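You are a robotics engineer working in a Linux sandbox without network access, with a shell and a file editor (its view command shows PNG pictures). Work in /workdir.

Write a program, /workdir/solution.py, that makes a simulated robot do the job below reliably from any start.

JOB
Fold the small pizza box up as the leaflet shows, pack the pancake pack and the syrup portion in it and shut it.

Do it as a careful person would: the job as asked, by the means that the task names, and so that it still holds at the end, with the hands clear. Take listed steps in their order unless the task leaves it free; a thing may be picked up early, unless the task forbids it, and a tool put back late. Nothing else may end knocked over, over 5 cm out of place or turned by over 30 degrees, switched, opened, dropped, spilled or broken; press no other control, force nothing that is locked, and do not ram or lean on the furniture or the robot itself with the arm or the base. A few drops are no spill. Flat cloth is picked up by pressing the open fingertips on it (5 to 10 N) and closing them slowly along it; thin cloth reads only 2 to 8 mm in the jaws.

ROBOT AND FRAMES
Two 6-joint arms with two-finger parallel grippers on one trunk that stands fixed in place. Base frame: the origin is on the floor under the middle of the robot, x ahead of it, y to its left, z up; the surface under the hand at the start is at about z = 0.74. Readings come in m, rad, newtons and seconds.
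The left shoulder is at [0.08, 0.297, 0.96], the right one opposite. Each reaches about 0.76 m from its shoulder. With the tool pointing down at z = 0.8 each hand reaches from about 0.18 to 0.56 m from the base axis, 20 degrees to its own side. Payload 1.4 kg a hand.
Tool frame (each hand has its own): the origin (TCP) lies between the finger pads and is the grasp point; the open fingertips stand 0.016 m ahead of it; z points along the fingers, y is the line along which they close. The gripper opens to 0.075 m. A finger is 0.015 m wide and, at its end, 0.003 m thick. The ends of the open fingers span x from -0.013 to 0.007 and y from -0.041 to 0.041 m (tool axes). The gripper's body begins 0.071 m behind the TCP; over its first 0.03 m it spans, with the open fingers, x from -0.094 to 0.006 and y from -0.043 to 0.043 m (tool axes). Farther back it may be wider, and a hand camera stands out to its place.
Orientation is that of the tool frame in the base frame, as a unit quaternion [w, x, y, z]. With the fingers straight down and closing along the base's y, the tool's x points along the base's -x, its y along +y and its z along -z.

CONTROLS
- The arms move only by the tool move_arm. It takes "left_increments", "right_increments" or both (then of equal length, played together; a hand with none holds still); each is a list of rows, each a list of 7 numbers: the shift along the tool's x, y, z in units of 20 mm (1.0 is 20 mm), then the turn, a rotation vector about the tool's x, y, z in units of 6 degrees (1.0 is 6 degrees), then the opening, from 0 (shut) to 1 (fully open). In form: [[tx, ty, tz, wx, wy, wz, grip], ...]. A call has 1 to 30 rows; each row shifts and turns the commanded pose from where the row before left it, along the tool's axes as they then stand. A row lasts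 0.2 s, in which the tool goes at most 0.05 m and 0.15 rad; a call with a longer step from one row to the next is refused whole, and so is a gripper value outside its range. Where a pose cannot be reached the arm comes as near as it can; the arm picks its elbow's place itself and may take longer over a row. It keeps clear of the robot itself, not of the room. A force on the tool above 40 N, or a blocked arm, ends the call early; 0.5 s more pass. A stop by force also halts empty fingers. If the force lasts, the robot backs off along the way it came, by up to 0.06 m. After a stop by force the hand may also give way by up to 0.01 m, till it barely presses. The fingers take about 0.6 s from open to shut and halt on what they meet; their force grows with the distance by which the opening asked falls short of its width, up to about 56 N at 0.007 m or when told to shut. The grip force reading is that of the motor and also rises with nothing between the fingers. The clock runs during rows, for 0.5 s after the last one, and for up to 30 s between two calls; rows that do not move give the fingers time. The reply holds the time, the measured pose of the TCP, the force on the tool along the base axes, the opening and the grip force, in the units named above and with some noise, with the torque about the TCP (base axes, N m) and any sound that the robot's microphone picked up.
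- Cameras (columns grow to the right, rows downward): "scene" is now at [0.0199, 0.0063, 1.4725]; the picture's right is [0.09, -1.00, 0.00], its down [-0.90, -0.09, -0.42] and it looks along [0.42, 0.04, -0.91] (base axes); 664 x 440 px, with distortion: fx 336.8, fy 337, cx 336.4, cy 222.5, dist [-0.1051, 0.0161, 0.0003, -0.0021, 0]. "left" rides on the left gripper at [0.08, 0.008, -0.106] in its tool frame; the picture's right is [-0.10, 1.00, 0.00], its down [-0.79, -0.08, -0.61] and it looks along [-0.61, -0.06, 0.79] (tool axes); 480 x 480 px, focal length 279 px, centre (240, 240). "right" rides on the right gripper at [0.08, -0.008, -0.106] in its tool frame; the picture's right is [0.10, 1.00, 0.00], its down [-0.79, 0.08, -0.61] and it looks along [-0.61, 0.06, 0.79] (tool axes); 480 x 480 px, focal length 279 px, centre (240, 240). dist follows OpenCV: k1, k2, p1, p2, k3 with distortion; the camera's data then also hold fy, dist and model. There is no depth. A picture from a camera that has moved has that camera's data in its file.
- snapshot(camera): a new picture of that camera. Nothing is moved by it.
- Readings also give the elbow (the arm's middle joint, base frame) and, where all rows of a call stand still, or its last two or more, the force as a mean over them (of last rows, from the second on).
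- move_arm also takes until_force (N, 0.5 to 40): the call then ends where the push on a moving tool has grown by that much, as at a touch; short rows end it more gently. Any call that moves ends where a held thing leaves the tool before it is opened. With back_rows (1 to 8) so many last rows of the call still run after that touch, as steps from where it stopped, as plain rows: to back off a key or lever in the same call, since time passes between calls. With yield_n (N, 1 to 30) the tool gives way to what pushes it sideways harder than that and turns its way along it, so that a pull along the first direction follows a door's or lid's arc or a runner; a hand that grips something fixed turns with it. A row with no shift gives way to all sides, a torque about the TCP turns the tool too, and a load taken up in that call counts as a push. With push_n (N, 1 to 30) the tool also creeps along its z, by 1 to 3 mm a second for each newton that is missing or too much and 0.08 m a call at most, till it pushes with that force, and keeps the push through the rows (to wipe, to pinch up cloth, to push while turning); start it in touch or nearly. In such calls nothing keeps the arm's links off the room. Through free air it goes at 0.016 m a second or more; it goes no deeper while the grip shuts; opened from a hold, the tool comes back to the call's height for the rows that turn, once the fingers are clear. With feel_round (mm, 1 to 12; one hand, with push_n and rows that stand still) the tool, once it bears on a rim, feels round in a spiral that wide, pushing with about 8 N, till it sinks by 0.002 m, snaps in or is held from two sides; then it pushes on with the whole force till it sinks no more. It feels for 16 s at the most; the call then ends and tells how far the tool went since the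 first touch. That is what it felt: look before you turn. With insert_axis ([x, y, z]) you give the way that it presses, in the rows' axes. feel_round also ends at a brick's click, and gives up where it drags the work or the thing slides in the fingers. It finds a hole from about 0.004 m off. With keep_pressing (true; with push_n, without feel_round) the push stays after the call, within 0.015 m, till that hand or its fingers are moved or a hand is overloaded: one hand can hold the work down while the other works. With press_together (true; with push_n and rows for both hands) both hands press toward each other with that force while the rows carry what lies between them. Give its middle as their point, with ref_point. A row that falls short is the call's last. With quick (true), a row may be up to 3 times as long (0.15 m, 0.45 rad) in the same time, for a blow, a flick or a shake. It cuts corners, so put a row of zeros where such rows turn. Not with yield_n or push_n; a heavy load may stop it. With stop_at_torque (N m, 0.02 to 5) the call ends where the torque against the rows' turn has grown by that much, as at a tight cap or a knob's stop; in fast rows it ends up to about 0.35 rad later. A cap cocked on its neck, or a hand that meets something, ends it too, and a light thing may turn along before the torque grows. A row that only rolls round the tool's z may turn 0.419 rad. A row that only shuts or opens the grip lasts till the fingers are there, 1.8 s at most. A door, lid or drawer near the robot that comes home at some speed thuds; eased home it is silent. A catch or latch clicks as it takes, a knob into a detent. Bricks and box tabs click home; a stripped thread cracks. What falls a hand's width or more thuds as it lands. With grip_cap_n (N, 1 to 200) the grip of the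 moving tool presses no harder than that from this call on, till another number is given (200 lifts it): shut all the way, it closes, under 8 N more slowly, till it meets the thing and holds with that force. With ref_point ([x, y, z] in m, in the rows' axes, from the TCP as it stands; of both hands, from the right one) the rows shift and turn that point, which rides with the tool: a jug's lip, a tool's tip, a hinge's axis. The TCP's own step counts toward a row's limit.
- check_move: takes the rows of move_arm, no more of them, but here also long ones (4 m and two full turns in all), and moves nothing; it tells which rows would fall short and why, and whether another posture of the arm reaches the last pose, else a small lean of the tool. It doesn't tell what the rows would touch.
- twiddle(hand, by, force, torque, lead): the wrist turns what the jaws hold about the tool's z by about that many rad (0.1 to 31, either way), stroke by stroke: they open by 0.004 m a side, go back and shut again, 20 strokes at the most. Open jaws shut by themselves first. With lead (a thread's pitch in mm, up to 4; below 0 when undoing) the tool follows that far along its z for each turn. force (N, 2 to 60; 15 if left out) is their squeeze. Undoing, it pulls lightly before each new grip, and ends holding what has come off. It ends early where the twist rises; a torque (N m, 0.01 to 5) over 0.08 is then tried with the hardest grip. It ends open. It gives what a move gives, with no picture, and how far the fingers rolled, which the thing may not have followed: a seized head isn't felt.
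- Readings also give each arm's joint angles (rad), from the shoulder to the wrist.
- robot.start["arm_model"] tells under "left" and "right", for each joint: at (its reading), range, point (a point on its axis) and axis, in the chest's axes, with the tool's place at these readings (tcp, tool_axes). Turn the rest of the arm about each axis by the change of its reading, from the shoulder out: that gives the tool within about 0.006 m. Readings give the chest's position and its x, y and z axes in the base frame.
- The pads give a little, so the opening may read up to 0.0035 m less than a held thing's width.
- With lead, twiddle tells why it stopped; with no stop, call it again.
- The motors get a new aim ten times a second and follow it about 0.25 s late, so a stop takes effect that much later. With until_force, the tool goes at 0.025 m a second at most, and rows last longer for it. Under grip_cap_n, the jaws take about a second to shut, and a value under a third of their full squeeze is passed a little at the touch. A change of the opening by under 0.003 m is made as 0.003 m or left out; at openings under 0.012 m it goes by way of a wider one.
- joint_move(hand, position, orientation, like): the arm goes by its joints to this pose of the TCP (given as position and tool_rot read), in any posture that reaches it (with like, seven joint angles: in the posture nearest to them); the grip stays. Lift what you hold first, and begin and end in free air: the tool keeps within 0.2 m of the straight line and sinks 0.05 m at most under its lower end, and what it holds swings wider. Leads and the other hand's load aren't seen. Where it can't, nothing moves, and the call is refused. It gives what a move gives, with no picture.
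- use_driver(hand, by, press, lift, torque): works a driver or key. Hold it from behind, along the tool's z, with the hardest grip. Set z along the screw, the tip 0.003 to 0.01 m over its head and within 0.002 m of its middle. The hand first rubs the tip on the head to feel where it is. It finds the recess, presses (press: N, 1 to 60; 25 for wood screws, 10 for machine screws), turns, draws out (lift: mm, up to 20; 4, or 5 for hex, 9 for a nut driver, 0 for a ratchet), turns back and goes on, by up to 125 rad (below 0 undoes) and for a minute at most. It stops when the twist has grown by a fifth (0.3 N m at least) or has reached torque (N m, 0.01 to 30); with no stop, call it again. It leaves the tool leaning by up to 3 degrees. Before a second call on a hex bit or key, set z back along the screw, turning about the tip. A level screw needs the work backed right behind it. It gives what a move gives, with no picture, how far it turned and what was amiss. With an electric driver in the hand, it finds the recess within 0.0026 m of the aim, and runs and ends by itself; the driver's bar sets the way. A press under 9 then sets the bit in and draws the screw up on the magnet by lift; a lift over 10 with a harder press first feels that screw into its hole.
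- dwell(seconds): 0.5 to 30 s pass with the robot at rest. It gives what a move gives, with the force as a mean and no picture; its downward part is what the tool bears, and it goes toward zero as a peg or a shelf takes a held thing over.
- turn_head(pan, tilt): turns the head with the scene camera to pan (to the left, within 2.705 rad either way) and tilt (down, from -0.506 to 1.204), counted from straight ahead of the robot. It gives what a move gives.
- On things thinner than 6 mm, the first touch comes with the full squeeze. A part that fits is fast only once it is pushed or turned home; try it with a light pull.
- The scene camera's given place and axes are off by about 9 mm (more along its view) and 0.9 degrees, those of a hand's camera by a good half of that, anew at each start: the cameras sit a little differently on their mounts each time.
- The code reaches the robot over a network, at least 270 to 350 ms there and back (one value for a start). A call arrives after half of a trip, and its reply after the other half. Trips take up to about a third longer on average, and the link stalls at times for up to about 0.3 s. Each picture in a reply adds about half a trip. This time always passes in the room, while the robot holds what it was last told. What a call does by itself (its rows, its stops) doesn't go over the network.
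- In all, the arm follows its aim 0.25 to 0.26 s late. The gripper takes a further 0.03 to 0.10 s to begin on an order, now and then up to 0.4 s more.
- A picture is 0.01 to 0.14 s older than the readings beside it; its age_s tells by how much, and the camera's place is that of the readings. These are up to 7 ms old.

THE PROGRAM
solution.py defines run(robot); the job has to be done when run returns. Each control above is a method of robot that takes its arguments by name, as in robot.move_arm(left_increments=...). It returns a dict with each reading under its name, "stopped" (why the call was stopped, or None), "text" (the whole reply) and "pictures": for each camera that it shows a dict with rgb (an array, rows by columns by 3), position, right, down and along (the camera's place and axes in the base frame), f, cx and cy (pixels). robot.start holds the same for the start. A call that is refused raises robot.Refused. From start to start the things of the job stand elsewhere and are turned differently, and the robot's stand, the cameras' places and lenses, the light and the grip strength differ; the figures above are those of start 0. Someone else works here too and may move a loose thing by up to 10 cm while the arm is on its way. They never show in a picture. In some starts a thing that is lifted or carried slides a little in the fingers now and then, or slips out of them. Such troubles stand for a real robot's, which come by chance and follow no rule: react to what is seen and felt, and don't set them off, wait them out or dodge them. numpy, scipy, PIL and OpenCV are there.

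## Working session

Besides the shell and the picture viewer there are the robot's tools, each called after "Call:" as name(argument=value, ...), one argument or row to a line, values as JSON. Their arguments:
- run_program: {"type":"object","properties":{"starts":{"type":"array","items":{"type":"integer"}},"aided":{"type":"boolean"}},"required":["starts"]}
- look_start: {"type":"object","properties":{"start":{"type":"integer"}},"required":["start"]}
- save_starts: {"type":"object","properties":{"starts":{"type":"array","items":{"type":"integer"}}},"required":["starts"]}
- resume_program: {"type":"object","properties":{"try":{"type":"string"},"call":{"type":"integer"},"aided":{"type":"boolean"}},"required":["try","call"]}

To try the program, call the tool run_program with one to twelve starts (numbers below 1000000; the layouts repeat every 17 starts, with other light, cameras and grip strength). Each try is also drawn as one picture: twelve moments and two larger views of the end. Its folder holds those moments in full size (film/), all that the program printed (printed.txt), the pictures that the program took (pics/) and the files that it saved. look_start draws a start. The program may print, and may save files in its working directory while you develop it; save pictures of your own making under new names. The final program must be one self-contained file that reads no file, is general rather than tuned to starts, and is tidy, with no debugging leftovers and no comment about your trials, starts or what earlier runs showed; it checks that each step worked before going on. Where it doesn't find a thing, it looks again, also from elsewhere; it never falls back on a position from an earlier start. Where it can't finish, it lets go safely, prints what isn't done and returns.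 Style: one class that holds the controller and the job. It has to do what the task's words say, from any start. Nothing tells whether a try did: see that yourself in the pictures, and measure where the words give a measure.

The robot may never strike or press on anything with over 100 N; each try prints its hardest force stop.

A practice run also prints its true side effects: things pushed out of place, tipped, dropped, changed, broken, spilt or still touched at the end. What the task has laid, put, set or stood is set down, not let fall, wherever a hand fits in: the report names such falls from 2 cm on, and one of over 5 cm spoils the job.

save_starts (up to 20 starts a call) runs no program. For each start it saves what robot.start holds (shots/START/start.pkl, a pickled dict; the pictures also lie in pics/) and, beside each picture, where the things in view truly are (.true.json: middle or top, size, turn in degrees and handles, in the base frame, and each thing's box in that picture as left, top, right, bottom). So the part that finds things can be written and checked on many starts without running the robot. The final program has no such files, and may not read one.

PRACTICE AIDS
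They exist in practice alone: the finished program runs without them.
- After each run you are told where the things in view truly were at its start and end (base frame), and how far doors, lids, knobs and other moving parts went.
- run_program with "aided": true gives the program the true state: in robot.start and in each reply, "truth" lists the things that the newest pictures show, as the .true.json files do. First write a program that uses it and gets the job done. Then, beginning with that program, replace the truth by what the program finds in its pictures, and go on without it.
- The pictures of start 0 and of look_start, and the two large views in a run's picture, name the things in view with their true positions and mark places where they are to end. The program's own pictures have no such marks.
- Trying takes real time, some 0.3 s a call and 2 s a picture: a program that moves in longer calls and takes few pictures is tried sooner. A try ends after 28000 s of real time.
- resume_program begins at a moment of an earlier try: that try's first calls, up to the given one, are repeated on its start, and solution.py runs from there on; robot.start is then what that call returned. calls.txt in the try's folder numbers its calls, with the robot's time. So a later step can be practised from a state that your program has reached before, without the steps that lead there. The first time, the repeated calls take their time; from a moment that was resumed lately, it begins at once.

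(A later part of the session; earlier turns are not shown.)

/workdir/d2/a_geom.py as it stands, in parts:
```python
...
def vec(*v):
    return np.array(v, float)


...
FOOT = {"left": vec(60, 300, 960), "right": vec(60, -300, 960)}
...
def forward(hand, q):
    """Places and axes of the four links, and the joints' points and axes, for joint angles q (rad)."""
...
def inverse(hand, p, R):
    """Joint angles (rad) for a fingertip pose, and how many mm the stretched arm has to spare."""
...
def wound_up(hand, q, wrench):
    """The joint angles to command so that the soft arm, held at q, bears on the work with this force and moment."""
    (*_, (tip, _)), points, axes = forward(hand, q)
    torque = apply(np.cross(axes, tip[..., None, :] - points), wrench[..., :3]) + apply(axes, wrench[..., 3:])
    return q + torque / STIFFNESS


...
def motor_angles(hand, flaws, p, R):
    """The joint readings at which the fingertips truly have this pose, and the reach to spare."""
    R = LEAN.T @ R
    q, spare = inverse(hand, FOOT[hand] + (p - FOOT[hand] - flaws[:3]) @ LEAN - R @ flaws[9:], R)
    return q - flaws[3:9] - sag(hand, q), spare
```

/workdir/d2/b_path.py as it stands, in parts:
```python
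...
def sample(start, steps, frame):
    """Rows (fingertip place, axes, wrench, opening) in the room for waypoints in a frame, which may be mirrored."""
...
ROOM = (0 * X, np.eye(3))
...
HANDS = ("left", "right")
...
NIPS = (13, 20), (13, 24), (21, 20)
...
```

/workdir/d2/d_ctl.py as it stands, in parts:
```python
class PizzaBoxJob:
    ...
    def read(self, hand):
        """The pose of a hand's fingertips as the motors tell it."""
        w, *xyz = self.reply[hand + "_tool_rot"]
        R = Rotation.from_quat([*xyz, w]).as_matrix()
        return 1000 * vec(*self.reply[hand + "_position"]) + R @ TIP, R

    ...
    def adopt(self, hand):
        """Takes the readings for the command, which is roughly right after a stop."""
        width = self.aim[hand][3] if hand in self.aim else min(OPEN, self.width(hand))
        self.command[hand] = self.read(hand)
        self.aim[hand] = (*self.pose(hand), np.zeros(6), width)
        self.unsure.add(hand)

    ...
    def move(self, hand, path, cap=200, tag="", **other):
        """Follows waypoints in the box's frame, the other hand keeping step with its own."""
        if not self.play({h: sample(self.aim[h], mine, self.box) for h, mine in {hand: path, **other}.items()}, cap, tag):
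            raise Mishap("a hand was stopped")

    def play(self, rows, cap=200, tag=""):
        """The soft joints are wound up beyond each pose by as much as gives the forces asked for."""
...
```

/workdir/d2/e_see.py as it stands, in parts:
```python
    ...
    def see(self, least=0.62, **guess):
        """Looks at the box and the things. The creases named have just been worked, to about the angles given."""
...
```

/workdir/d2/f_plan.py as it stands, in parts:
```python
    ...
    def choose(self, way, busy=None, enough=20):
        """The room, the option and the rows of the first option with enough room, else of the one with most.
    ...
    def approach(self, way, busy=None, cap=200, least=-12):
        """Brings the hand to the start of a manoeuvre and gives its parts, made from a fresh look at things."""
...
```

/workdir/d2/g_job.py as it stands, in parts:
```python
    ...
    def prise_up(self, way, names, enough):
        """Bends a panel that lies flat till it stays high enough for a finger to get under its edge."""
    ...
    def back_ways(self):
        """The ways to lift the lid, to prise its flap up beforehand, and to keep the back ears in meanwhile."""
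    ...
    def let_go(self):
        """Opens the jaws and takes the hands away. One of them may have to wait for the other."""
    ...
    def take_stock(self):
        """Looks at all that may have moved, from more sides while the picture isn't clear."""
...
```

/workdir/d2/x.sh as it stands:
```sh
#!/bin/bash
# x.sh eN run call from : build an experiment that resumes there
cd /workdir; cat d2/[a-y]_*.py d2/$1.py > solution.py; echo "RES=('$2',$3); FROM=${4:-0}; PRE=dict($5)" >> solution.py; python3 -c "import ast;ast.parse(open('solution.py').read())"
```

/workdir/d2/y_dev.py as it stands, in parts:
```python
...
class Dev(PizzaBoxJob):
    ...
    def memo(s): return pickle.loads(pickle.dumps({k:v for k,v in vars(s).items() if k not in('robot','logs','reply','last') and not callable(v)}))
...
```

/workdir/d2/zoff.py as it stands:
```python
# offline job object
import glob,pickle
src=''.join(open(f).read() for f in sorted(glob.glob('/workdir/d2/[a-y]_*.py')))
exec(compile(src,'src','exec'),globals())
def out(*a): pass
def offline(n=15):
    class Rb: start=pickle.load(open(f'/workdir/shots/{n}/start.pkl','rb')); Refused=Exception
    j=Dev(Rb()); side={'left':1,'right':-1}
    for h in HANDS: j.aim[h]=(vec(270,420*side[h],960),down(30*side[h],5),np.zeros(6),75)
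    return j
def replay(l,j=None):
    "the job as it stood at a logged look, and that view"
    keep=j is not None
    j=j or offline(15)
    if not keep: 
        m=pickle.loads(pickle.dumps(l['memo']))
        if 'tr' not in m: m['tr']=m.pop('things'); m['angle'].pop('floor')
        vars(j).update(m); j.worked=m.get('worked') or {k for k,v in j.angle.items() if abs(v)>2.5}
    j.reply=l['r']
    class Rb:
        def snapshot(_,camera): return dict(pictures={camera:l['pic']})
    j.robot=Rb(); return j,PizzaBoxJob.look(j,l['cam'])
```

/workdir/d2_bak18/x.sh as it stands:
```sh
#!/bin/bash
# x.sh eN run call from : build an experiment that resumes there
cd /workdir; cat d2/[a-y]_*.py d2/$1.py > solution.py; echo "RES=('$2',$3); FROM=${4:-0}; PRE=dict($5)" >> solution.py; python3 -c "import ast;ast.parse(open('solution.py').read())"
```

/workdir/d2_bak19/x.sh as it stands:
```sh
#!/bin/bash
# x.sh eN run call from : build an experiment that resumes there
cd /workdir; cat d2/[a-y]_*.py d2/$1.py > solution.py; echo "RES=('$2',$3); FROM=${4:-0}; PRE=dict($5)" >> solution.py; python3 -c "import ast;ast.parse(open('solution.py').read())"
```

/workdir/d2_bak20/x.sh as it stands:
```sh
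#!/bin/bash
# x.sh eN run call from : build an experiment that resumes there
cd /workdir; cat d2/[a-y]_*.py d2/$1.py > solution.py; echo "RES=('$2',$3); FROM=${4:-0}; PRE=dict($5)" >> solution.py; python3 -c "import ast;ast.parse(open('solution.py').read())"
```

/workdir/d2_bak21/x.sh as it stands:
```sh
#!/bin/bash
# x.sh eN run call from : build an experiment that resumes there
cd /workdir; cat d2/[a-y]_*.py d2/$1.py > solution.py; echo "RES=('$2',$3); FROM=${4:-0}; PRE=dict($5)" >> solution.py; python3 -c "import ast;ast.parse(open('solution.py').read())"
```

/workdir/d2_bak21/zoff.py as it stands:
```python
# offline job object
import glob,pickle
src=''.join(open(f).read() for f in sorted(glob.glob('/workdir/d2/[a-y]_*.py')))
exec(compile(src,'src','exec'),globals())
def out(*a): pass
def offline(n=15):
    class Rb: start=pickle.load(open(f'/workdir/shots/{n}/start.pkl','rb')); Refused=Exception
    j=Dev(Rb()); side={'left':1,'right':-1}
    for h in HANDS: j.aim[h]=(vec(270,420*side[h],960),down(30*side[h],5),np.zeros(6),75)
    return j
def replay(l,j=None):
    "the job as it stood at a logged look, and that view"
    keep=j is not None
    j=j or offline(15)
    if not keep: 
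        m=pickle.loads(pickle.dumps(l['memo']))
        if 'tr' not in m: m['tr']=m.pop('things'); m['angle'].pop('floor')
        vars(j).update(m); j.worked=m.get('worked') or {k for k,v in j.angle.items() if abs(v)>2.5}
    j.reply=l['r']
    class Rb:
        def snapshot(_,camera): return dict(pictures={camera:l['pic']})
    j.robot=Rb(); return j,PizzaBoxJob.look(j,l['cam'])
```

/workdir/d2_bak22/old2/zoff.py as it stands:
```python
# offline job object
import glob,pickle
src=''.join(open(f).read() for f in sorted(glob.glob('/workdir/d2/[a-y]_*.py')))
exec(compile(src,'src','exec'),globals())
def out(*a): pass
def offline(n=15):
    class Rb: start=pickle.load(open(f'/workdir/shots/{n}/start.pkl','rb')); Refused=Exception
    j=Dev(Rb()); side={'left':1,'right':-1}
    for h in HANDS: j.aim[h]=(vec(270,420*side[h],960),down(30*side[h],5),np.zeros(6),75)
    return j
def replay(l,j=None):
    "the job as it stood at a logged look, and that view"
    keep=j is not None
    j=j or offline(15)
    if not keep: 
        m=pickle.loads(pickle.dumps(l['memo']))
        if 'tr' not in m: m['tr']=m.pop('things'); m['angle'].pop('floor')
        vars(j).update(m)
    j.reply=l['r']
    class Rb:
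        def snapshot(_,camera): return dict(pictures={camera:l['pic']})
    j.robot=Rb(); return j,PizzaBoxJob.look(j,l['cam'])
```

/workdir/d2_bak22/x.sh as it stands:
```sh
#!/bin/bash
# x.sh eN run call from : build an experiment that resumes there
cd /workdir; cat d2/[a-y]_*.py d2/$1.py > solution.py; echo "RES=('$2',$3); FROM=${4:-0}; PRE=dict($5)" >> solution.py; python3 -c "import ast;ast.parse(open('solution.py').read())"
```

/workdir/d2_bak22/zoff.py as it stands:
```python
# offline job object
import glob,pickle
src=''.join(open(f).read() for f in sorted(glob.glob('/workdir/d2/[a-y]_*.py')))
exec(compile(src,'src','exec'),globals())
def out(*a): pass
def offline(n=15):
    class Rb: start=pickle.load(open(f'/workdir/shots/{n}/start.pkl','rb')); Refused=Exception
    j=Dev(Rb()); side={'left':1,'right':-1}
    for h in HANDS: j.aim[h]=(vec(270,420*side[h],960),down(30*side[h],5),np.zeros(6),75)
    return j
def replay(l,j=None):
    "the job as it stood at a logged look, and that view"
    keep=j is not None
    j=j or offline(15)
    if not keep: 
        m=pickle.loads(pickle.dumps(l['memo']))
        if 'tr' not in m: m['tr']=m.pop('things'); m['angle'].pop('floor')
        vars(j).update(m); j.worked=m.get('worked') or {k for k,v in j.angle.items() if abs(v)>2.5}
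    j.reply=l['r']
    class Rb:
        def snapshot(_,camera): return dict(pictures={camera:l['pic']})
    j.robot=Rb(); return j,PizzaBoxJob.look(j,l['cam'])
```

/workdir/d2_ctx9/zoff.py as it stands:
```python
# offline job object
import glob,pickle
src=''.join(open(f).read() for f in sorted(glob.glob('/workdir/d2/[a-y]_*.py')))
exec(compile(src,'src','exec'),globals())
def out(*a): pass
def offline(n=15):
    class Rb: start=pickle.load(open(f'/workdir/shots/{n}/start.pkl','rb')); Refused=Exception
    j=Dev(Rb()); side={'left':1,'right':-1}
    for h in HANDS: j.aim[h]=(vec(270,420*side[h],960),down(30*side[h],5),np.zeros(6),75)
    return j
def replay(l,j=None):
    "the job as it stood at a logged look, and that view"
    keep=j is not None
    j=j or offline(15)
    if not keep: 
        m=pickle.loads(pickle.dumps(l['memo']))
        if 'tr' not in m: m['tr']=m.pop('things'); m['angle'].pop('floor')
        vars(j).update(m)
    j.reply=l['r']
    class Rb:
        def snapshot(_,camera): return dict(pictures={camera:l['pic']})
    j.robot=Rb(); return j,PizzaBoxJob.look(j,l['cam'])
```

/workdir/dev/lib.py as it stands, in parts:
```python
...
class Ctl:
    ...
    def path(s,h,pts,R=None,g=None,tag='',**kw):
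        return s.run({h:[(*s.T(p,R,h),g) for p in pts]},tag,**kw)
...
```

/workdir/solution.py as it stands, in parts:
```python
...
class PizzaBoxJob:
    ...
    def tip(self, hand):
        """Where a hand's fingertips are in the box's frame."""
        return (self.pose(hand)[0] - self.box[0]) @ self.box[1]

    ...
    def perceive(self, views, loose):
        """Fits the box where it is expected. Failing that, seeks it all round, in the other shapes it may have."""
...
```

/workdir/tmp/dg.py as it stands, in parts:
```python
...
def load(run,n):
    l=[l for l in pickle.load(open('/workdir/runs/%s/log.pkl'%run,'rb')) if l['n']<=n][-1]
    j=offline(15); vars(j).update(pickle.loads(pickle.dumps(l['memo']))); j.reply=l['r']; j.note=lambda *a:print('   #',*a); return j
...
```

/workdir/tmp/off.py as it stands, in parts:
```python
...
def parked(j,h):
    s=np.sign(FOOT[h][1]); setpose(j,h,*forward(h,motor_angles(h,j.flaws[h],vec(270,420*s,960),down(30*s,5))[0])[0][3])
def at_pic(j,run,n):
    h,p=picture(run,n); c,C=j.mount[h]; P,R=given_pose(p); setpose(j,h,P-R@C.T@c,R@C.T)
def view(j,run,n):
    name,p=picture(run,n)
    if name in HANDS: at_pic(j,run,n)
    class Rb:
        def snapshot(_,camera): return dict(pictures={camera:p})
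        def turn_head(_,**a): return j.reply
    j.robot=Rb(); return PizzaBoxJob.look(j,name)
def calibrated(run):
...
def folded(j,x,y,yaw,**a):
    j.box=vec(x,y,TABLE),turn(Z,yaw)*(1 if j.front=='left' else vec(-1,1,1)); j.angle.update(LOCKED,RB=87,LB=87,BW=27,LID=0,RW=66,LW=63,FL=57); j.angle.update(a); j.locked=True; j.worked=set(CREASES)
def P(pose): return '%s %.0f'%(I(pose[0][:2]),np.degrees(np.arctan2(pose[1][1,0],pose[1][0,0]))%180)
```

View /workdir/tmp/end145.png

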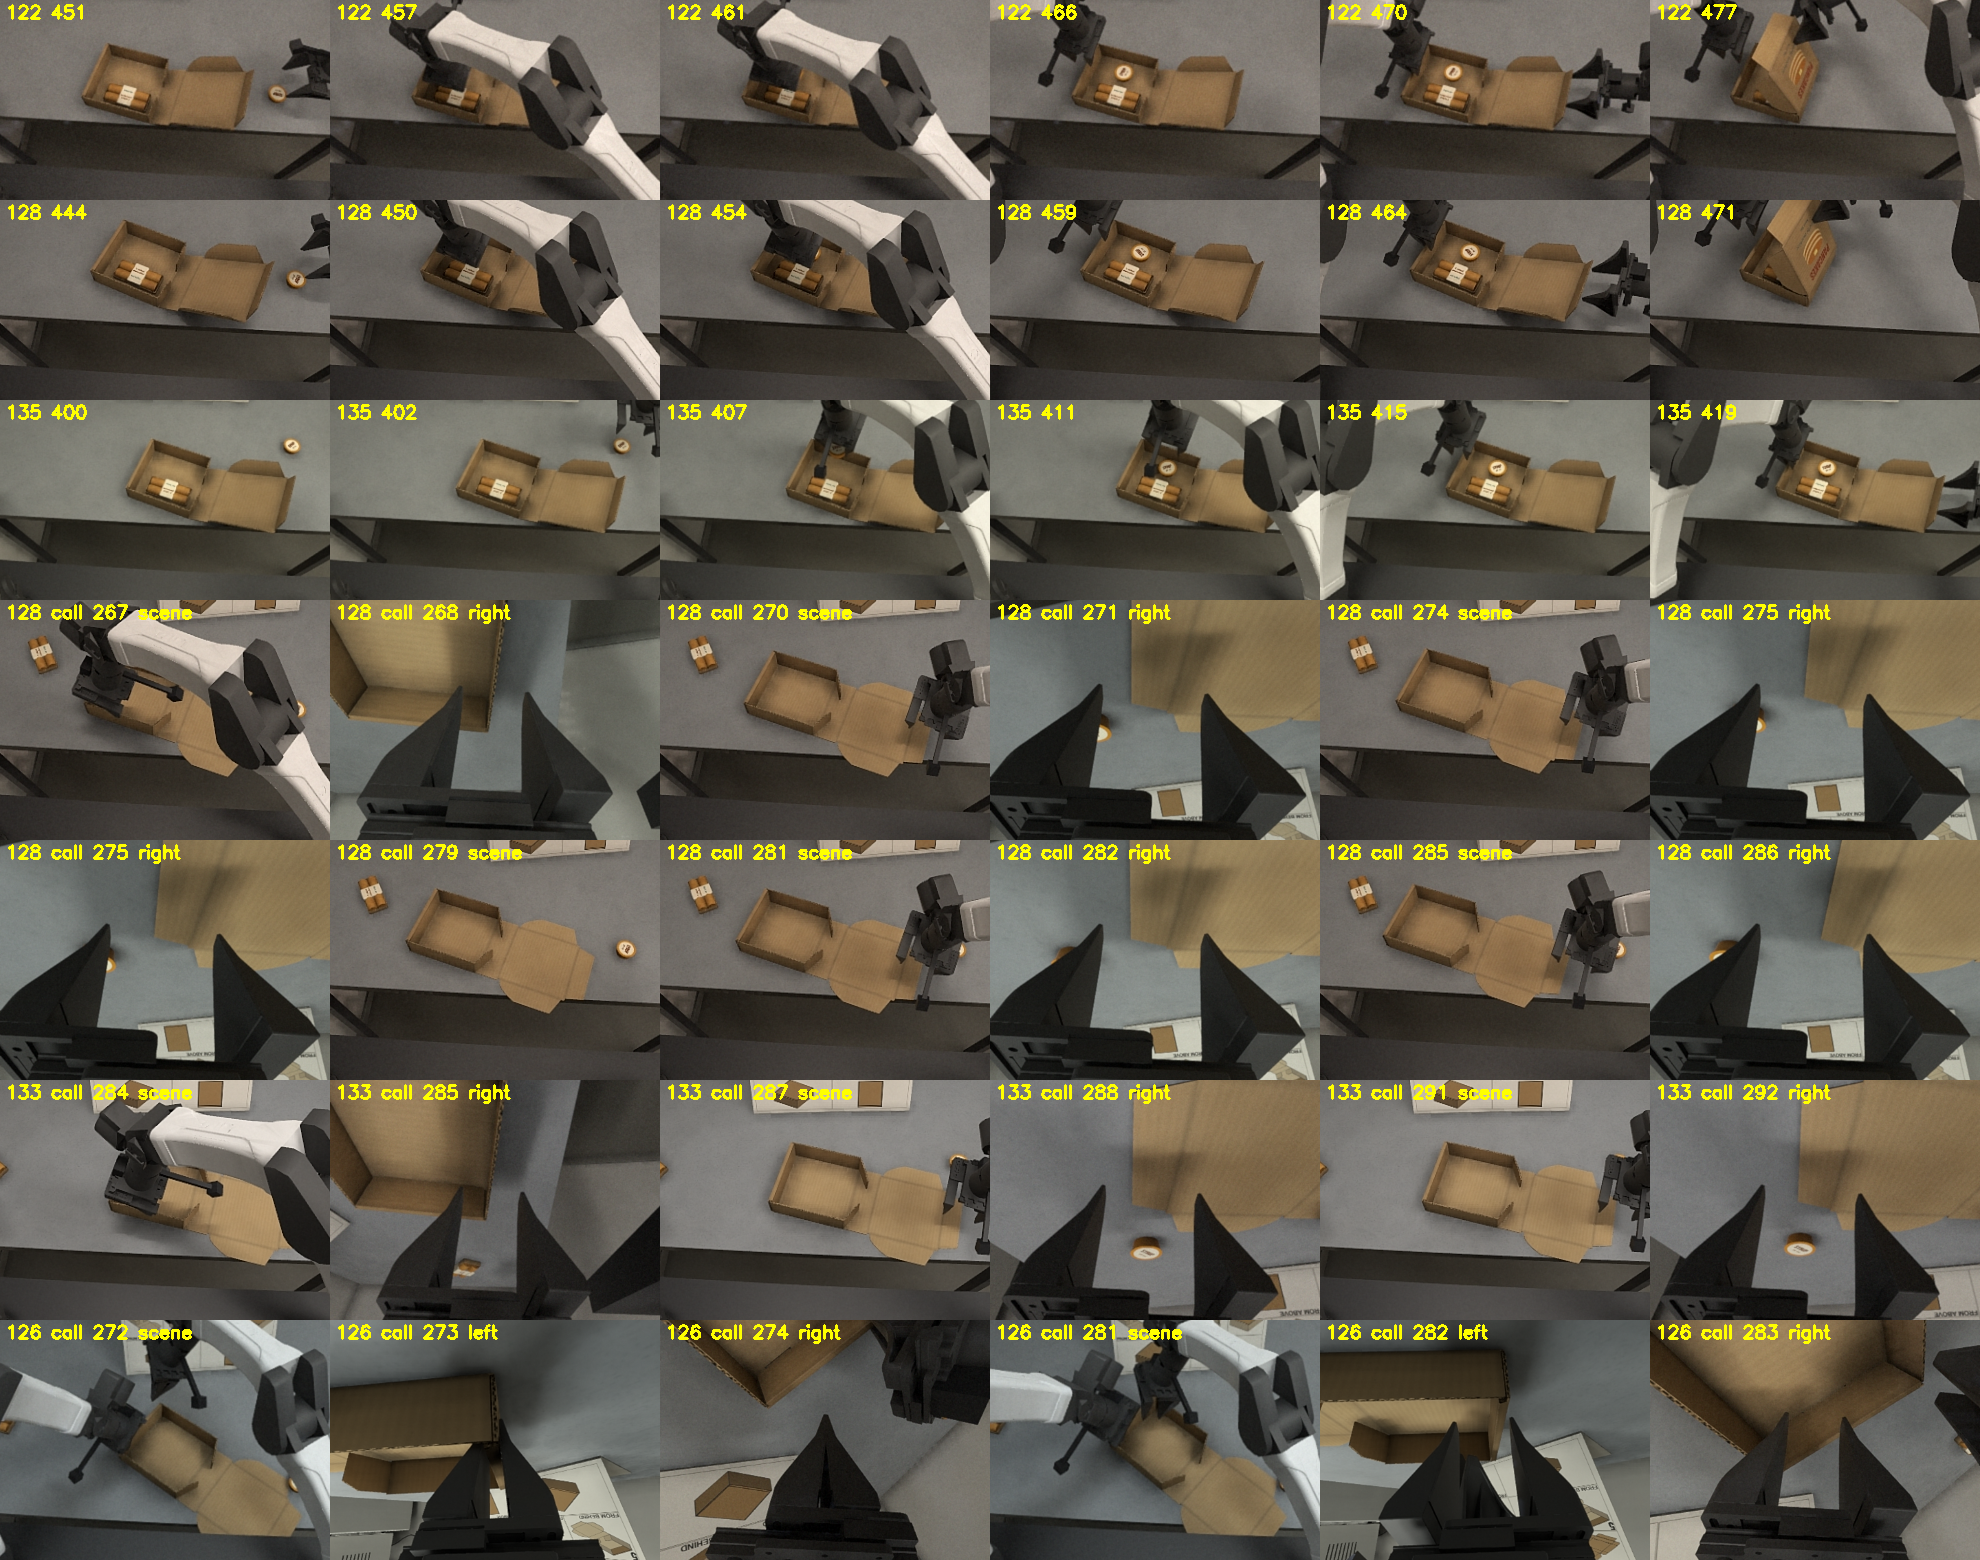

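```bash
cd /workdir && sed -n 25,52p d2/g_job.py; sed -n 4,32p d2/c_ways.py; python3 - <<'E'
for s,a,b in ((128,288,316),(133,294,312)):
    L=[l.split() for l in open('/workdir/runs/145_start%d/calls.txt'%s)]; print(s,' '.join('%s:%s%s'%(l[0],l[1],l[3][0]) for l in L[a:b]))
E
grep -h "^plant\|^roll\|^prise" runs/139_start*/out.txt | cut -c1-100 | head -30
```

```text
    def slope(self, names):
        """How steeply a panel stands that hangs on these creases."""
        return max(0, sum(self.angle[name] for name in names))

    def prising(self, hand, names, out, length, spots):
        def make(crease, R0):
            return prise(crease, out, length, R0, min(20, self.slope(names)), self.inset, NIPS[self.nip][1])

        return Way(hand, make, spots)

    def prise_up(self, way, names, enough):
        """Bends a panel that lies flat till it stays high enough for a finger to get under its edge."""
        for k in range(5):
            before = self.slope(names)
            plant, roll, leave = self.approach(way._replace(options=way.options[2 * k:] + way.options[:2 * k]))
            self.move(way.hand, plant, NIPS[self.nip][0], "plant")
            span = self.width(way.hand)
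            if span > 35:
                self.move(way.hand, roll[:12], NIPS[self.nip][0], "roll12")
            caught = self.width(way.hand) > max(35, span - 16)
            self.move(way.hand, roll[12:] + leave if caught else leave[2 * (span <= 35):], 16, "roll")
            self.see(**{names[0]: self.angle[names[0]] + 12 * caught})
            self.inset = INSET if span > 35 else max(13, self.inset - 3)
            self.nip = 0 if self.slope(names) > before + 4 else (self.nip + 1) % len(NIPS)
            if self.slope(names) > enough:
                return
        raise Mishap("an edge won't rise")

def pin(p, R, press, width=0):
    """The fingertips come down on the card and hold it on the table."""
    return [step(p + 60 * Z, R, width=width), step(p + 12 * Z, speed=25), step(p, speed=5), step(F=-6 * Z), step(F=-press * Z)]


UNPIN = [step(F=-6 * Z), step(rows=2), step(by=15 * Z, speed=8), step(by=60 * Z)]


def prise(crease, out, length, R0, start, inset, press):
    """One finger pins the card inside the crease, the other nips the panel's edge and the hand rolls it up.

    On the way the inner finger slides into the crease, where the rising panel stops it.
    """
    axis, inner = np.cross(out, Z), -np.sign(R0[:, 1] @ out) * Y / 2
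    spot, force = crease - inset * out + 3 * Z, -press * (0.3 * out + Z)
    flat, wide, span = turn(axis, -3.5) @ R0, min(OPEN, inset + length + 10), inset + length * np.cos(np.radians(start))
    plant = [step(spot + 45 * Z + 12 * out, flat, width=wide, at=inner * wide), step(spot + 10 * Z, at=inner * wide, speed=15),
             step(spot, at=inner * wide, speed=5), step(F=-6 * Z, at=inner * wide * 0.7), step(F=-press * Z, at=inner * wide * 0.8),
             step(spot, F=force, M=-250 * axis, at=inner * span, width=0, rows=6)]
    roll = []
    for tilt in np.r_[-3.5:6:1.6, 6:50 - start / 2:2.4]:
        slid, ease = np.clip((tilt - 8) / 22, 0, 1), np.clip((tilt - 25) / 25, 0, 1)
        roll.append(step(spot + slid * (inset - 2) * out, turn(axis, tilt) @ R0, F=force + ease * (2 * out + 4 * Z),
                         M=axis * min(300, 12 * tilt), at=inner * (span - slid * inset), rows=1))
    leave = [step(spot, F=-10 * Z, at=inner * wide, width=wide, rows=3), step(spot, flat, F=-5 * Z, at=inner * wide),
             step(), step(by=14 * Z, speed=10), step(by=31 * Z)]
    return plant, roll, leave


128 289:731.3m 290:731.7s 291:732.2s 292:737.0m 293:737.2s 294:737.8s 295:738.2s 296:744.0m 297:747.2m 298:753.8m 299:754.1s 300:754.6s 301:755.2s 302:759.0m 303:763.5m 304:766.8m 305:772.4m 306:772.7s 307:773.2s 308:773.7s 309:778.3m 310:785.5m 311:786.7m 312:787.7j 313:794.5m 314:794.9s 315:795.4s 316:796.0s
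133 295:744.4m 296:744.8s 297:748.6m 298:748.9s 299:749.5s 300:755.2m 301:759.0m 302:765.6m 303:765.9s 304:766.5s 305:770.5m 306:777.6m 307:778.9m 308:780.0j 309:787.1m 310:787.5s 311:788.0s 312:788.5s
plant[49] l[-100 -64 1] e[-2 -2 0] F[4 1 -19] w67/10 | box[299 -8] y-164   
roll12[50] l[-95 -67 12] e[4 -5 -1] F[5 0 -21] w65/9 | box[299 -9] y-164 LS26  
roll[51] l[-103 -60 45] e[-3 2 -1] F[1 0 0] w75/0 | box[289 -14] y-162 LS17  
plant[85] l[98 -2 -2] e[0 -2 -3] F[-6 0 -18] w63/10 | box[348 -95] y-154 LS72  
roll12[86] l[94 -1 7] e[-5 -1 -5] F[-6 0 -18] w59/8 | box[350 -94] y-154 RS23 LS72  
roll[87] l[101 1 42] e[1 1 -4] F[0 3 0] w75/0 | box[349 -95] y-154 RS6 LS72  
plant[92] l[97 -2 -3] e[0 -2 -4] F[-5 3 -19] w65/8 | box[347 -96] y-154 RS5 LS72  
roll12[93] l[94 -1 7] e[-5 -1 -5] F[-6 2 -19] w62/9 | box[347 -96] y-154 RS30 LS72  
roll[94] l[102 0 45] e[2 0 -1] F[0 2 0] w75/0 | box[352 -94] y-154 RS20 LS71  
plant[217] l[-2 -160 3] e[-2 -3 2] F[-1 6 -21] w68/9 | box[293 6] y175 RS72 LS72 RF67 LF62 RB68 LB68
roll12[218] l[-1 -157 13] e[-1 3 0] F[-3 6 -22] w64/11 | box[293 6] y175 RS72 LS72 RF67 LF61 RB68 LB
roll[219] l[-2 -162 47] e[-2 -3 1] F[0 0 1] w75/0 | box[292 0] y175 RS72 LS72 RF67 LF61 RB68 LB68 IW
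plant[302] r[-1 316 2] e[-1 4 1] F[-1 -8 -23] w58/9 | box[353 34] y178 RS89 LS89 RF90 LF90 RB68 LB68
roll12[303] r[-1 313 12] e[-1 -1 0] F[0 -7 -20] w55/11 | box[353 35] y178 RS89 LS89 RF90 LF90 RB68 L
roll[304] r[0 320 42] e[0 3 -4] F[2 -1 1] w71/0 | box[354 45] y178 RS89 LS89 RF90 LF90 RB68 LB68 FW9
plant[54] l[101 -39 3] e[3 -4 3] F[-6 1 -23] w66/12 | box[445 128] y-165   
roll12[55] l[96 -38 14] e[-4 -3 2] F[-6 2 -21] w64/8 | box[445 128] y-165 RS25  
roll[56] l[102 -36 45] e[2 -1 -1] F[0 1 1] w75/0 | box[450 127] y-165 RS14  
plant[60] l[102 -38 3] e[5 -3 2] F[-7 1 -23] w64/10 | box[447 126] y-165 RS14  
roll12[61] l[97 -38 13] e[-2 -3 1] F[-7 1 -19] w59/9 | box[447 126] y-165 RS40  
roll[62] l[102 -36 45] e[2 -1 -1] F[1 -1 1] w75/0 | box[454 126] y-166 RS22  
plant[103] l[-98 -1 0] e[0 -1 -1] F[6 0 -19] w63/10 | box[400 64] y-135 RS72  
roll12[104] l[-95 -2 10] e[5 -2 -3] F[5 -1 -19] w60/9 | box[400 64] y-135 RS72 LS25  
roll[105] l[-102 -1 44] e[-2 -1 -1] F[0 0 1] w75/0 | box[393 56] y-134 RS72 LS9  
plant[109] l[-97 -2 0] e[0 -2 -1] F[7 1 -20] w65/9 | box[395 58] y-134 RS72 LS10  
roll12[110] l[-95 -2 10] e[4 -2 -2] F[6 0 -21] w60/9 | box[395 58] y-134 RS72 LS35  
roll[111] l[-101 0 45] e[-1 0 -1] F[2 -1 1] w75/0 | box[389 52] y-133 RS71 LS22  
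plant[228] l[1 -157 -1] e[1 0 -2] F[0 7 -19] w66/13 | box[401 82] y140 RS72 LS72 RF68 LF68 RB63 LB66
roll12[229] l[6 -144 6] e[6 15 -7] F[-3 6 -20] w45/0 r[4 0 1] | box[401 74] y142 RS72 LS77 RF68 LF71
roll[230] l[1 -160 45] e[1 -1 -1] F[2 2 0] w75/0 | box[402 67] y143 RS72 LS72 RF68 LF68 RB63 LB65  
```

```bash
cd /workdir && cat > tmp/t4.py <<'E'
exec(open('/workdir/tmp/off.py').read())
import glob
rows=[]
for f in sorted(glob.glob('runs/13[5-9]_start*/log.pkl')):
    try: L=pickle.load(open(f,'rb'))
    except Exception as e: continue
    for l in L:
        m=l['memo']
        if l.get('tag')=='plant':
            h=min(HANDS,key=lambda h:(-abs(m['aim'][h][2][3:]).sum()))
            p,R,w,_=m['aim'][h]; q=motor_angles(h,m['flaws'][h],p,R)[0]
            c=np.linalg.norm((forward(h,wound_up(h,q,np.r_[-Z,0*Z]))[0][3][0]-forward(h,q)[0][3][0])[2])
            F=vec(*l['r'][h+'_ft_force']); rows.append((np.linalg.norm(F),np.linalg.norm(w[:3]),c,np.hypot(*(p-FOOT[h])[:2]),l['r'][h+'_grip_width']*1000,f[5:-8],l['n'],h,(l['r']['stopped'] or '')[:40]))
    del L
rows.sort(reverse=True); print(len(rows),np.percentile([r[0] for r in rows],[5,25,50,75,95]))
for r in rows[:14]: print('F%.0f cmd%.0f comp%.2f r%.0f w%.0f'%r[:5],*r[5:])
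A=np.array([r[:5] for r in rows])
for lo,hi in ((0,220),(220,260),(260,300),(300,350),(350,400),(400,600)):
    s=(A[:,3]>=lo)&(A[:,3]<hi)
    if s.any(): print(lo,hi,s.sum(),'comp %.2f  dF mean %.1f sd %.1f'%(A[s,2].mean(),(A[s,0]-A[s,1]).mean(),(A[s,0]-A[s,1]).std()))
E
timeout 550 python3 tmp/t4.py; python3 - <<'E'
exec(open('/workdir/tmp/off.py').read())
j=offline(15)
for run,n in (('145_start128',(268,272)),('145_start133',(286,290))):
    ps=sorted(glob.glob('runs/%s/pics/*.png'%run))[3:]; cs=[int(l.split()[0]) for l in open('runs/%s/calls.txt'%run) if 'snapshot' in l]
    for c,p in zip(cs,ps):
        if n[0]<c<n[1] and 'right' in p:
            at_pic(j,run,int(os.path.basename(p)[:3])); P_,R=j.read('right'); print(run,c,I(P_),np.hypot(*(P_-FOOT['right'])[:2]).round(),I(np.degrees(inverse('right',P_,R)[0])))
E
```

```text
75 [19. 20. 20. 22. 24.]
F27 cmd21 comp1.14 r286 w61 139_start66 312 right 
F25 cmd25 comp3.61 r508 w66 139_start60 192 left 
F24 cmd25 comp2.70 r385 w63 139_start59 54 right 
F24 cmd21 comp1.12 r297 w58 139_start52 302 right 
F24 cmd21 comp1.75 r330 w60 139_start67 260 right 
F24 cmd21 comp1.84 r335 w64 139_start53 60 left 
F24 cmd21 comp1.26 r297 w61 139_start53 318 right 
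F24 cmd21 comp2.12 r332 w66 139_start53 54 left 
F24 cmd25 comp2.25 r347 w59 139_start57 300 right 
F23 cmd21 comp1.41 r301 w57 139_start55 249 right 
F23 cmd25 comp2.92 r456 w66 139_start53 234 left 
F23 cmd25 comp2.35 r396 w69 139_start58 234 left 
F23 cmd21 comp2.39 r316 w63 139_start58 62 left 
F23 cmd21 comp2.16 r353 w60 139_start58 339 right 
260 300 7 comp 1.24  dF mean 2.2 sd 2.0
300 350 12 comp 1.89  dF mean 1.0 sd 2.1
350 400 13 comp 2.47  dF mean -1.0 sd 1.4
400 600 43 comp 3.16  dF mean -1.0 sd 0.9
145_start128 271 [368 -219 779] 319.0 [14 17 41 16 -7 35]
145_start133 288 [351 -272 783] 292.0 [4 16 41 21 -1 14]
```

Call:
save_starts(
  starts=[128],
)

```text
shots/128: start.pkl, pics/000_scene.true.json, pics/000_right.true.json, pics/000_left.true.json
```

```bash
cd /workdir && cmp solution.py final_v2.py && python3 - <<'E'
exec(open('/workdir/tmp/off.py').read())
run='145_start128'; j=calibrated(run)
ps=sorted(glob.glob('runs/%s/pics/*.png'%run))[3:]; cs=[int(l.split()[0]) for l in open('runs/%s/calls.txt'%run) if 'snapshot' in l]
num={c:int(os.path.basename(p)[:3]) for c,p in zip(cs,ps)}
folded(j,450,50,160,RB=68,LB=68,BW=0,LID=0,RW=0,LW=0,FL=0); j.worked={'RS','LS','RF','LF','RB','LB','FW','WT','IW'}
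parked(j,'left'); at_pic(j,run,num[271])
for k in range(2):
    vs=[view(j,run,num[270]),view(j,run,num[271])]; sh,j.box,j.angle=j.perceive(vs,['RB','LB']); print(round(sh,2),I(j.box[0]),P(j.box),{k:round(v) for k,v in j.angle.items()})
print(I(j.tip('right')),j.inset,j.nip)
m=j.memo(); pickle.dump(m,open('tmp/at271.pkl','wb'))
E
```

```text
0.96 [465 93 740] [465 93] 163 {'RS': 89, 'LS': 89, 'RF': 90, 'LF': 90, 'RB': 64, 'LB': 63, 'FW': 90, 'WT': 82, 'IW': 98, 'BW': 0, 'LID': 0, 'RW': 0, 'LW': 0, 'FL': 0}
0.96 [465 93 740] [465 93] 163 {'RS': 89, 'LS': 89, 'RF': 90, 'LF': 90, 'RB': 64, 'LB': 62, 'FW': 90, 'WT': 82, 'IW': 98, 'BW': 0, 'LID': 0, 'RW': 0, 'LW': 0, 'FL': 0}
[0 328 41] 19 0
```

```bash
cd /workdir && cat > d2/e7.py <<'E'
def experiment(j):
    vars(j).update({k:v for k,v in pickle.load(open('/workdir/tmp/at271.pkl','rb')).items() if k not in ('tr','T','fresh')})
    j.ncall=RES[1]; j.reply=j.robot.turn_head(pan=0.05,tilt=1.12); j.gauge=ROOM
    for h in HANDS: j.adopt(h)
    j.unsure.discard('left'); j.see()
    way=j.back_ways()[1]; h=way.hand
    for split in PRE['splits']:
        plant,roll,leave=j.approach(way); out('option',j.choose(way)[0],I(np.degrees(inverse(h,*j.read(h))[0])))
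        rows=sample(j.aim[h],plant,j.box); out(len(rows))
        cuts=[0]+list(split)+[len(rows)]; ok=True
        for a,b in zip(cuts,cuts[1:]):
            ok=j.play({h:rows[a:b]},NIPS[0][0],'plant%d'%b)
            if not ok: out(j.reply['text'][:900]); break
        if ok: j.move(h,leave,16,'leave'); j.see(FL=j.angle['FL'])
        else: j.let_go(); j.take_stock()
E
d2/x.sh e7 145_start128 269 0 "splits=((),(),(6,8,12,13,14,15,16,17))"
```

```text
(no output)
```

Call:
resume_program(
  try="145_start128",
  call=269,
  aided=true,
)

```text
start 128: the program ran to its end; ended at 760 s after 36 calls; force stops 1, the hardest at 40 N; side effects: none; picture: runs/147_start128/film.png
truly, at the start (base frame, m): small pizza box middle [0.468, 0.086, 0.741], turned 145.0 degrees; pancake pack middle [0.577, 0.355, 0.751], turned 29.0 degrees; small pizza box inside top [0.467, 0.085, 0.743], turned 145.0 degrees; syrup portion middle [0.444, -0.308, 0.749], turned 153.0 degrees; small pizza box right side middle [0.381, 0.148, 0.741], turned to -0.0 degrees (shut 90.0, open 0.0); small pizza box right front ear middle [0.445, 0.24, 0.741], turned to -0.0 degrees (shut 90.0, open 0.0); small pizza box right back ear middle [0.317, 0.056, 0.741], turned to 0.0 degrees (shut 90.0, open 0.0); small pizza box front wall middle [0.533, 0.178, 0.741], turned to -0.0 degrees (shut 90.0, open 0.0); small pizza box back wall middle [0.404, -0.006, 0.741], turned to -0.0 degrees (shut 90.0, open 0.0); small pizza box right lid wing middle [0.261, -0.041, 0.741], turned to 0.0 degrees (shut 90.0, open 0.0); small pizza box wall top middle [0.549, 0.202, 0.741], turned to -0.0 degrees (shut 90.0, open 0.0); small pizza box lid middle [0.343, -0.093, 0.741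], turned to -0.0 degrees (shut 90.0, open 0.0); small pizza box lid flap middle [0.284, -0.177, 0.741], turned to 0.0 degrees (shut 90.0, open 0.0); small pizza box inner wall middle [0.566, 0.225, 0.741], turned to -0.0 degrees (shut 90.0, open 0.0); small pizza box left side middle [0.556, 0.025, 0.741], turned to -0.0 degrees (shut 90.0, open 0.0); small pizza box left lid wing middle [0.42, -0.152, 0.741], turned to 0.0 degrees (shut 90.0, open 0.0)
truly, at the end (base frame, m): small pizza box middle [0.467, 0.117, 0.742], turned 163.0 degrees; pancake pack middle [0.577, 0.355, 0.751], turned 29.0 degrees; small pizza box inside top [0.466, 0.116, 0.743], turned 163.0 degrees; syrup portion middle [0.444, -0.308, 0.749], turned 153.0 degrees; small pizza box lid flap middle [0.375, -0.191, 0.742], turned to 0.3 degrees (shut 90.0, open 0.0); small pizza box right front ear middle [0.44, 0.212, 0.767], turned to 89.6 degrees (shut 90.0, open 0.0); small pizza box wall top middle [0.491, 0.198, 0.793], turned to 89.9 degrees (shut 90.0, open 0.0); small pizza box right side middle [0.388, 0.141, 0.767], turned to 89.2 degrees (shut 90.0, open 0.0); small pizza box front wall middle [0.491, 0.201, 0.767], turned to 89.4 degrees (shut 90.0, open 0.0); small pizza box inner wall middle [0.489, 0.194, 0.767], turned to 89.3 degrees (shut 90.0, open 0.0); small pizza box right lid wing middle [0.311, -0.068, 0.742], turned to 0.3 degrees (shut 90.0, open 0.0); small pizza box lid middle [0.405, -0.093, 0.741], turned to 0.1 degrees (shut 90.0, open 0.0); small pizza box left front ear middle [0.541, 0.183, 0.767], turned to 89.6 degrees (shut 90.0, open 0.0); small pizza box left lid wing middle [0.496, -0.123, 0.742], turned to 0.5 degrees (shut 90.0, open 0.0)
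truly, parts that move: small pizza box right side turns from 90 (shut) to 0 (open) degrees: -0 at the start, -0 to 137.2 on the way, 89.2 at the end; small pizza box right front ear turns from 90 (shut) to 0 (open) degrees: -0 at the start, -2.7 to 95.9 on the way, 89.6 at the end; small pizza box right back ear turns from 90 (shut) to 0 (open) degrees: 0 at the start, -2.8 to 92.1 on the way, 64.9 at the end; small pizza box front wall turns from 90 (shut) to 0 (open) degrees: -0 at the start, -0.8 to 90.5 on the way, 89.4 at the end; small pizza box back wall turns from 90 (shut) to 0 (open) degrees: -0 at the start, -0.7 to 2.9 on the way, -0.2 at the end; small pizza box right lid wing turns from 90 (shut) to 0 (open) degrees: 0 at the start, 0 to 0.3 on the way, 0.3 at the end; small pizza box wall top turns from 90 (shut) to 0 (open) degrees: -0 at the start, -0.3 to 91.4 on the way, 89.9 at the end; small pizza box lid turns from 90 (shut) to 0 (open) degrees: -0 at the start, -0.7 to 0.5 on the way, 0.1 at the end
```

```bash
cd /workdir && cp final_v2.py solution.py; cut -c1-400 runs/147_start128/out.txt | sed 's/| box.*RB[0-9]* LB[0-9]*//'
```

```text
   see[272] box[459 96] y163 RS89 LS89 RF90 RB65 LB62 FW89 WT90 sh0.96 ERR  d[-6 1] y-0.1
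option 27.9609301481496 [14 16 41 16 -7 36]
18
plant18[276] r[-4 318 6] e[-4 6 5] F[0 0 0] w62/0  FW89 WT90  stopped in row 16 (right hand): the force on the tool passed its limit
time_s: 706.0
left_position: [0.2618, 0.4249, 0.9774]
left_tool_rot: [0.039, -0.237, 0.97, 0.024]
left_ft_force: [-0.5, -0.2, 0.5]
left_moment: [0.0, 0.01, 0.02]
left_grip_width: 0.0749
left_finger_force: 0.1
left_joint angles: [-0.529, -0.047, 0.0, 1.871, 1.229, 1.595, -0.049]
left_elbow: [0.066, 0.3042, 1.2239]
right_position: [0.3673, -0.2074, 0.7568]
right_tool_rot: [0.166, 0.189, 0.968, -0.002]
right_ft_force: [0.4, 0.0, -0.3]
right_moment: [0.03, -0.01, -0.03]
right_grip_width: 0.0623
right_finger_force: 0.0
right_joint angles: [0.29, 0.433, 0.0, 2.299, 0.115, 1.726, 0.653]
right_elbow: [0.1851, -0.2631, 1.2001]
right joints allow a turn about the tool's z of: [1.396, -2.793]
chest position: [0.0, -0.0001, 0.9599]
chest axes: [[1.0, 0.0, 0.0], [0.0, 1.0, 0.0], [0.0, 0.0, 1.0]]
head pan, tilt: [0.052, 1.121]
stops so far: 1, the hardest at 40 N
stopped in row 16 (right hand): the fo
   see[279] box[465 114] y164 RS89 LS89 RF90 RB65 LB62 FW89 WT90 sh0.99 ERR  d[-7 0] y-0.6 MOVED19
   see[283] box[465 114] y164 RS89 LS89 RF90 LF90 RB65 LB62 FW89 WT90 IW89 sh0.99 ERR  d[-7 0] y-0.5
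   see[286] box[465 114] y164 RS89 LS89 RF90 LF90 RB65 LB62 FW89 WT90 IW89 sh0.99 ERR  d[-7 0] y-0.6
option 22.97203188692555 [17 19 37 18 -7 38]
18
plant18[287] r[1 316 3] e[1 4 2] F[-2 -7 -23] w63/9  FW89 WT90 IW89  
leave[288] r[0 319 45] e[0 1 -1] F[2 2 1] w72/0  FW89 WT90 IW89  
   see[290] box[466 115] y164 RS89 LS89 RF90 LF90 RB65 LB62 FW89 WT90 IW89 sh0.99 ERR  d[-7 1] y-0.7
option 22.120455227273105 [17 19 38 17 -8 38]
18
plant6[292] r[-2 316 5] e[-2 -1 4] F[-1 -1 -4] w72/0  FW89 WT90 IW89  
plant8[293] r[-3 318 5] e[-3 0 4] F[0 1 -8] w72/0  FW89 WT90 IW89  
plant12[294] r[0 322 3] e[0 4 2] F[-2 4 -21] w71/0  FW89 WT90 IW89  
plant13[295] r[0 320 3] e[0 4 2] F[0 0 -21] w63/8  FW89 WT90 IW89  
plant14[296] r[0 320 3] e[0 4 2] F[-1 -2 -22] w61/10  FW89 WT90 IW89  
plant15[297] r[0 319 3] e[0 4 2] F[0 -2 -22] w61/9  FW89 WT90 IW89  
plant16[298] r[0 319 3] e[0 5 2] F[-2 -5 -23] w60/9  FW89 WT90 IW89  
plant17[299] r[0 318 3] e[0 5 2] F[-1 -6 -24] w60/9  FW89 WT90 IW89  
plant18[300] r[0 317 3] e[0 5 2] F[-1 -8 -23] w60/10  FW89 WT90 IW89  
leave[301] r[0 317 45] e[0 0 -1] F[1 0 1] w72/0  FW89 WT90 IW89  
   see[303] box[467 117] y163 RS89 LS89 RF90 LF90 RB65 LB62 FW89 WT90 IW89 sh1.00 ERR  d[-6 1] y0.3
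END robot 751 s, real 53 s, cpu 13 s, calls 303
```

```bash
cd /workdir && cat > d2/e8.py <<'E'
def experiment(j):
    global NIPS
    vars(j).update({k:v for k,v in pickle.load(open('/workdir/tmp/at271.pkl','rb')).items() if k not in ('tr','T','fresh')})
    j.ncall=RES[1]; j.reply=j.robot.turn_head(pan=0.05,tilt=1.12); j.gauge=ROOM
    for h in HANDS: j.adopt(h)
    j.unsure.discard('left'); j.see()
    NIPS=tuple((a,b-PRE['less']) for a,b in NIPS)
    way=j.back_ways()[1]
    try: j.prise_up(way,['FL'],18)
    except Mishap as m: out('MISHAP',m)
E
d2/x.sh e8 145_start128 269 0 "less=5"
```

```text
(no output)
```

Call:
resume_program(
  try="145_start128",
  call=269,
  aided=true,
)

```text
start 128: the program ran to its end; ended at 746 s after 22 calls; force stops 0; side effects: none; picture: runs/148_start128/film.png
truly, at the start (base frame, m): small pizza box middle [0.468, 0.086, 0.741], turned 145.0 degrees; pancake pack middle [0.577, 0.355, 0.751], turned 29.0 degrees; small pizza box inside top [0.467, 0.085, 0.743], turned 145.0 degrees; syrup portion middle [0.444, -0.308, 0.749], turned 153.0 degrees; small pizza box right side middle [0.381, 0.148, 0.741], turned to -0.0 degrees (shut 90.0, open 0.0); small pizza box right front ear middle [0.445, 0.24, 0.741], turned to -0.0 degrees (shut 90.0, open 0.0); small pizza box right back ear middle [0.317, 0.056, 0.741], turned to 0.0 degrees (shut 90.0, open 0.0); small pizza box front wall middle [0.533, 0.178, 0.741], turned to -0.0 degrees (shut 90.0, open 0.0); small pizza box back wall middle [0.404, -0.006, 0.741], turned to -0.0 degrees (shut 90.0, open 0.0); small pizza box right lid wing middle [0.261, -0.041, 0.741], turned to 0.0 degrees (shut 90.0, open 0.0); small pizza box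 wall top middle [0.549, 0.202, 0.741], turned to -0.0 degrees (shut 90.0, open 0.0); small pizza box lid middle [0.343, -0.093, 0.741], turned to -0.0 degrees (shut 90.0, open 0.0); small pizza box lid flap middle [0.284, -0.177, 0.741], turned to 0.0 degrees (shut 90.0, open 0.0); small pizza box inner wall middle [0.566, 0.225, 0.741], turned to -0.0 degrees (shut 90.0, open 0.0); small pizza box left side middle [0.556, 0.025, 0.741], turned to -0.0 degrees (shut 90.0, open 0.0); small pizza box left lid wing middle [0.42, -0.152, 0.741], turned to 0.0 degrees (shut 90.0, open 0.0)
truly, at the end (base frame, m): pancake pack middle [0.577, 0.355, 0.751], turned 29.0 degrees; syrup portion middle [0.444, -0.308, 0.749], turned 153.0 degrees; small pizza box lid flap middle [0.37, -0.201, 0.75], turned to 24.9 degrees (shut 90.0, open 0.0); small pizza box right side middle [0.383, 0.129, 0.767], turned to 89.2 degrees (shut 90.0, open 0.0); small pizza box front wall middle [0.486, 0.189, 0.767], turned to 89.4 degrees (shut 90.0, open 0.0); small pizza box lid middle [0.399, -0.105, 0.742], turned to -0.0 degrees (shut 90.0, open 0.0); small pizza box left lid wing middle [0.491, -0.136, 0.742], turned to 0.4 degrees (shut 90.0, open 0.0)
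truly, parts that move: small pizza box right side turns from 90 (shut) to 0 (open) degrees: -0 at the start, -0 to 89.2 on the way, 89.2 at the end; small pizza box right front ear turns from 90 (shut) to 0 (open) degrees: -0 at the start, -0 to 89.6 on the way, 89.6 at the end; small pizza box right back ear turns from 90 (shut) to 0 (open) degrees: 0 at the start, 0 to 65.3 on the way, 65 at the end; small pizza box front wall turns from 90 (shut) to 0 (open) degrees: -0 at the start, -0 to 89.4 on the way, 89.4 at the end; small pizza box back wall turns from 90 (shut) to 0 (open) degrees: -0 at the start, -0.1 to 0.1 on the way, 0 at the end; small pizza box right lid wing turns from 90 (shut) to 0 (open) degrees: 0 at the start, 0 to 0.1 on the way, 0.1 at the end; small pizza box wall top turns from 90 (shut) to 0 (open) degrees: -0 at the start, -0 to 90 on the way, 89.9 at the end; small pizza box lid turns from 90 (shut) to 0 (open) degrees: -0 at the start, -0.1 to -0 on the way, -0 at the end
```

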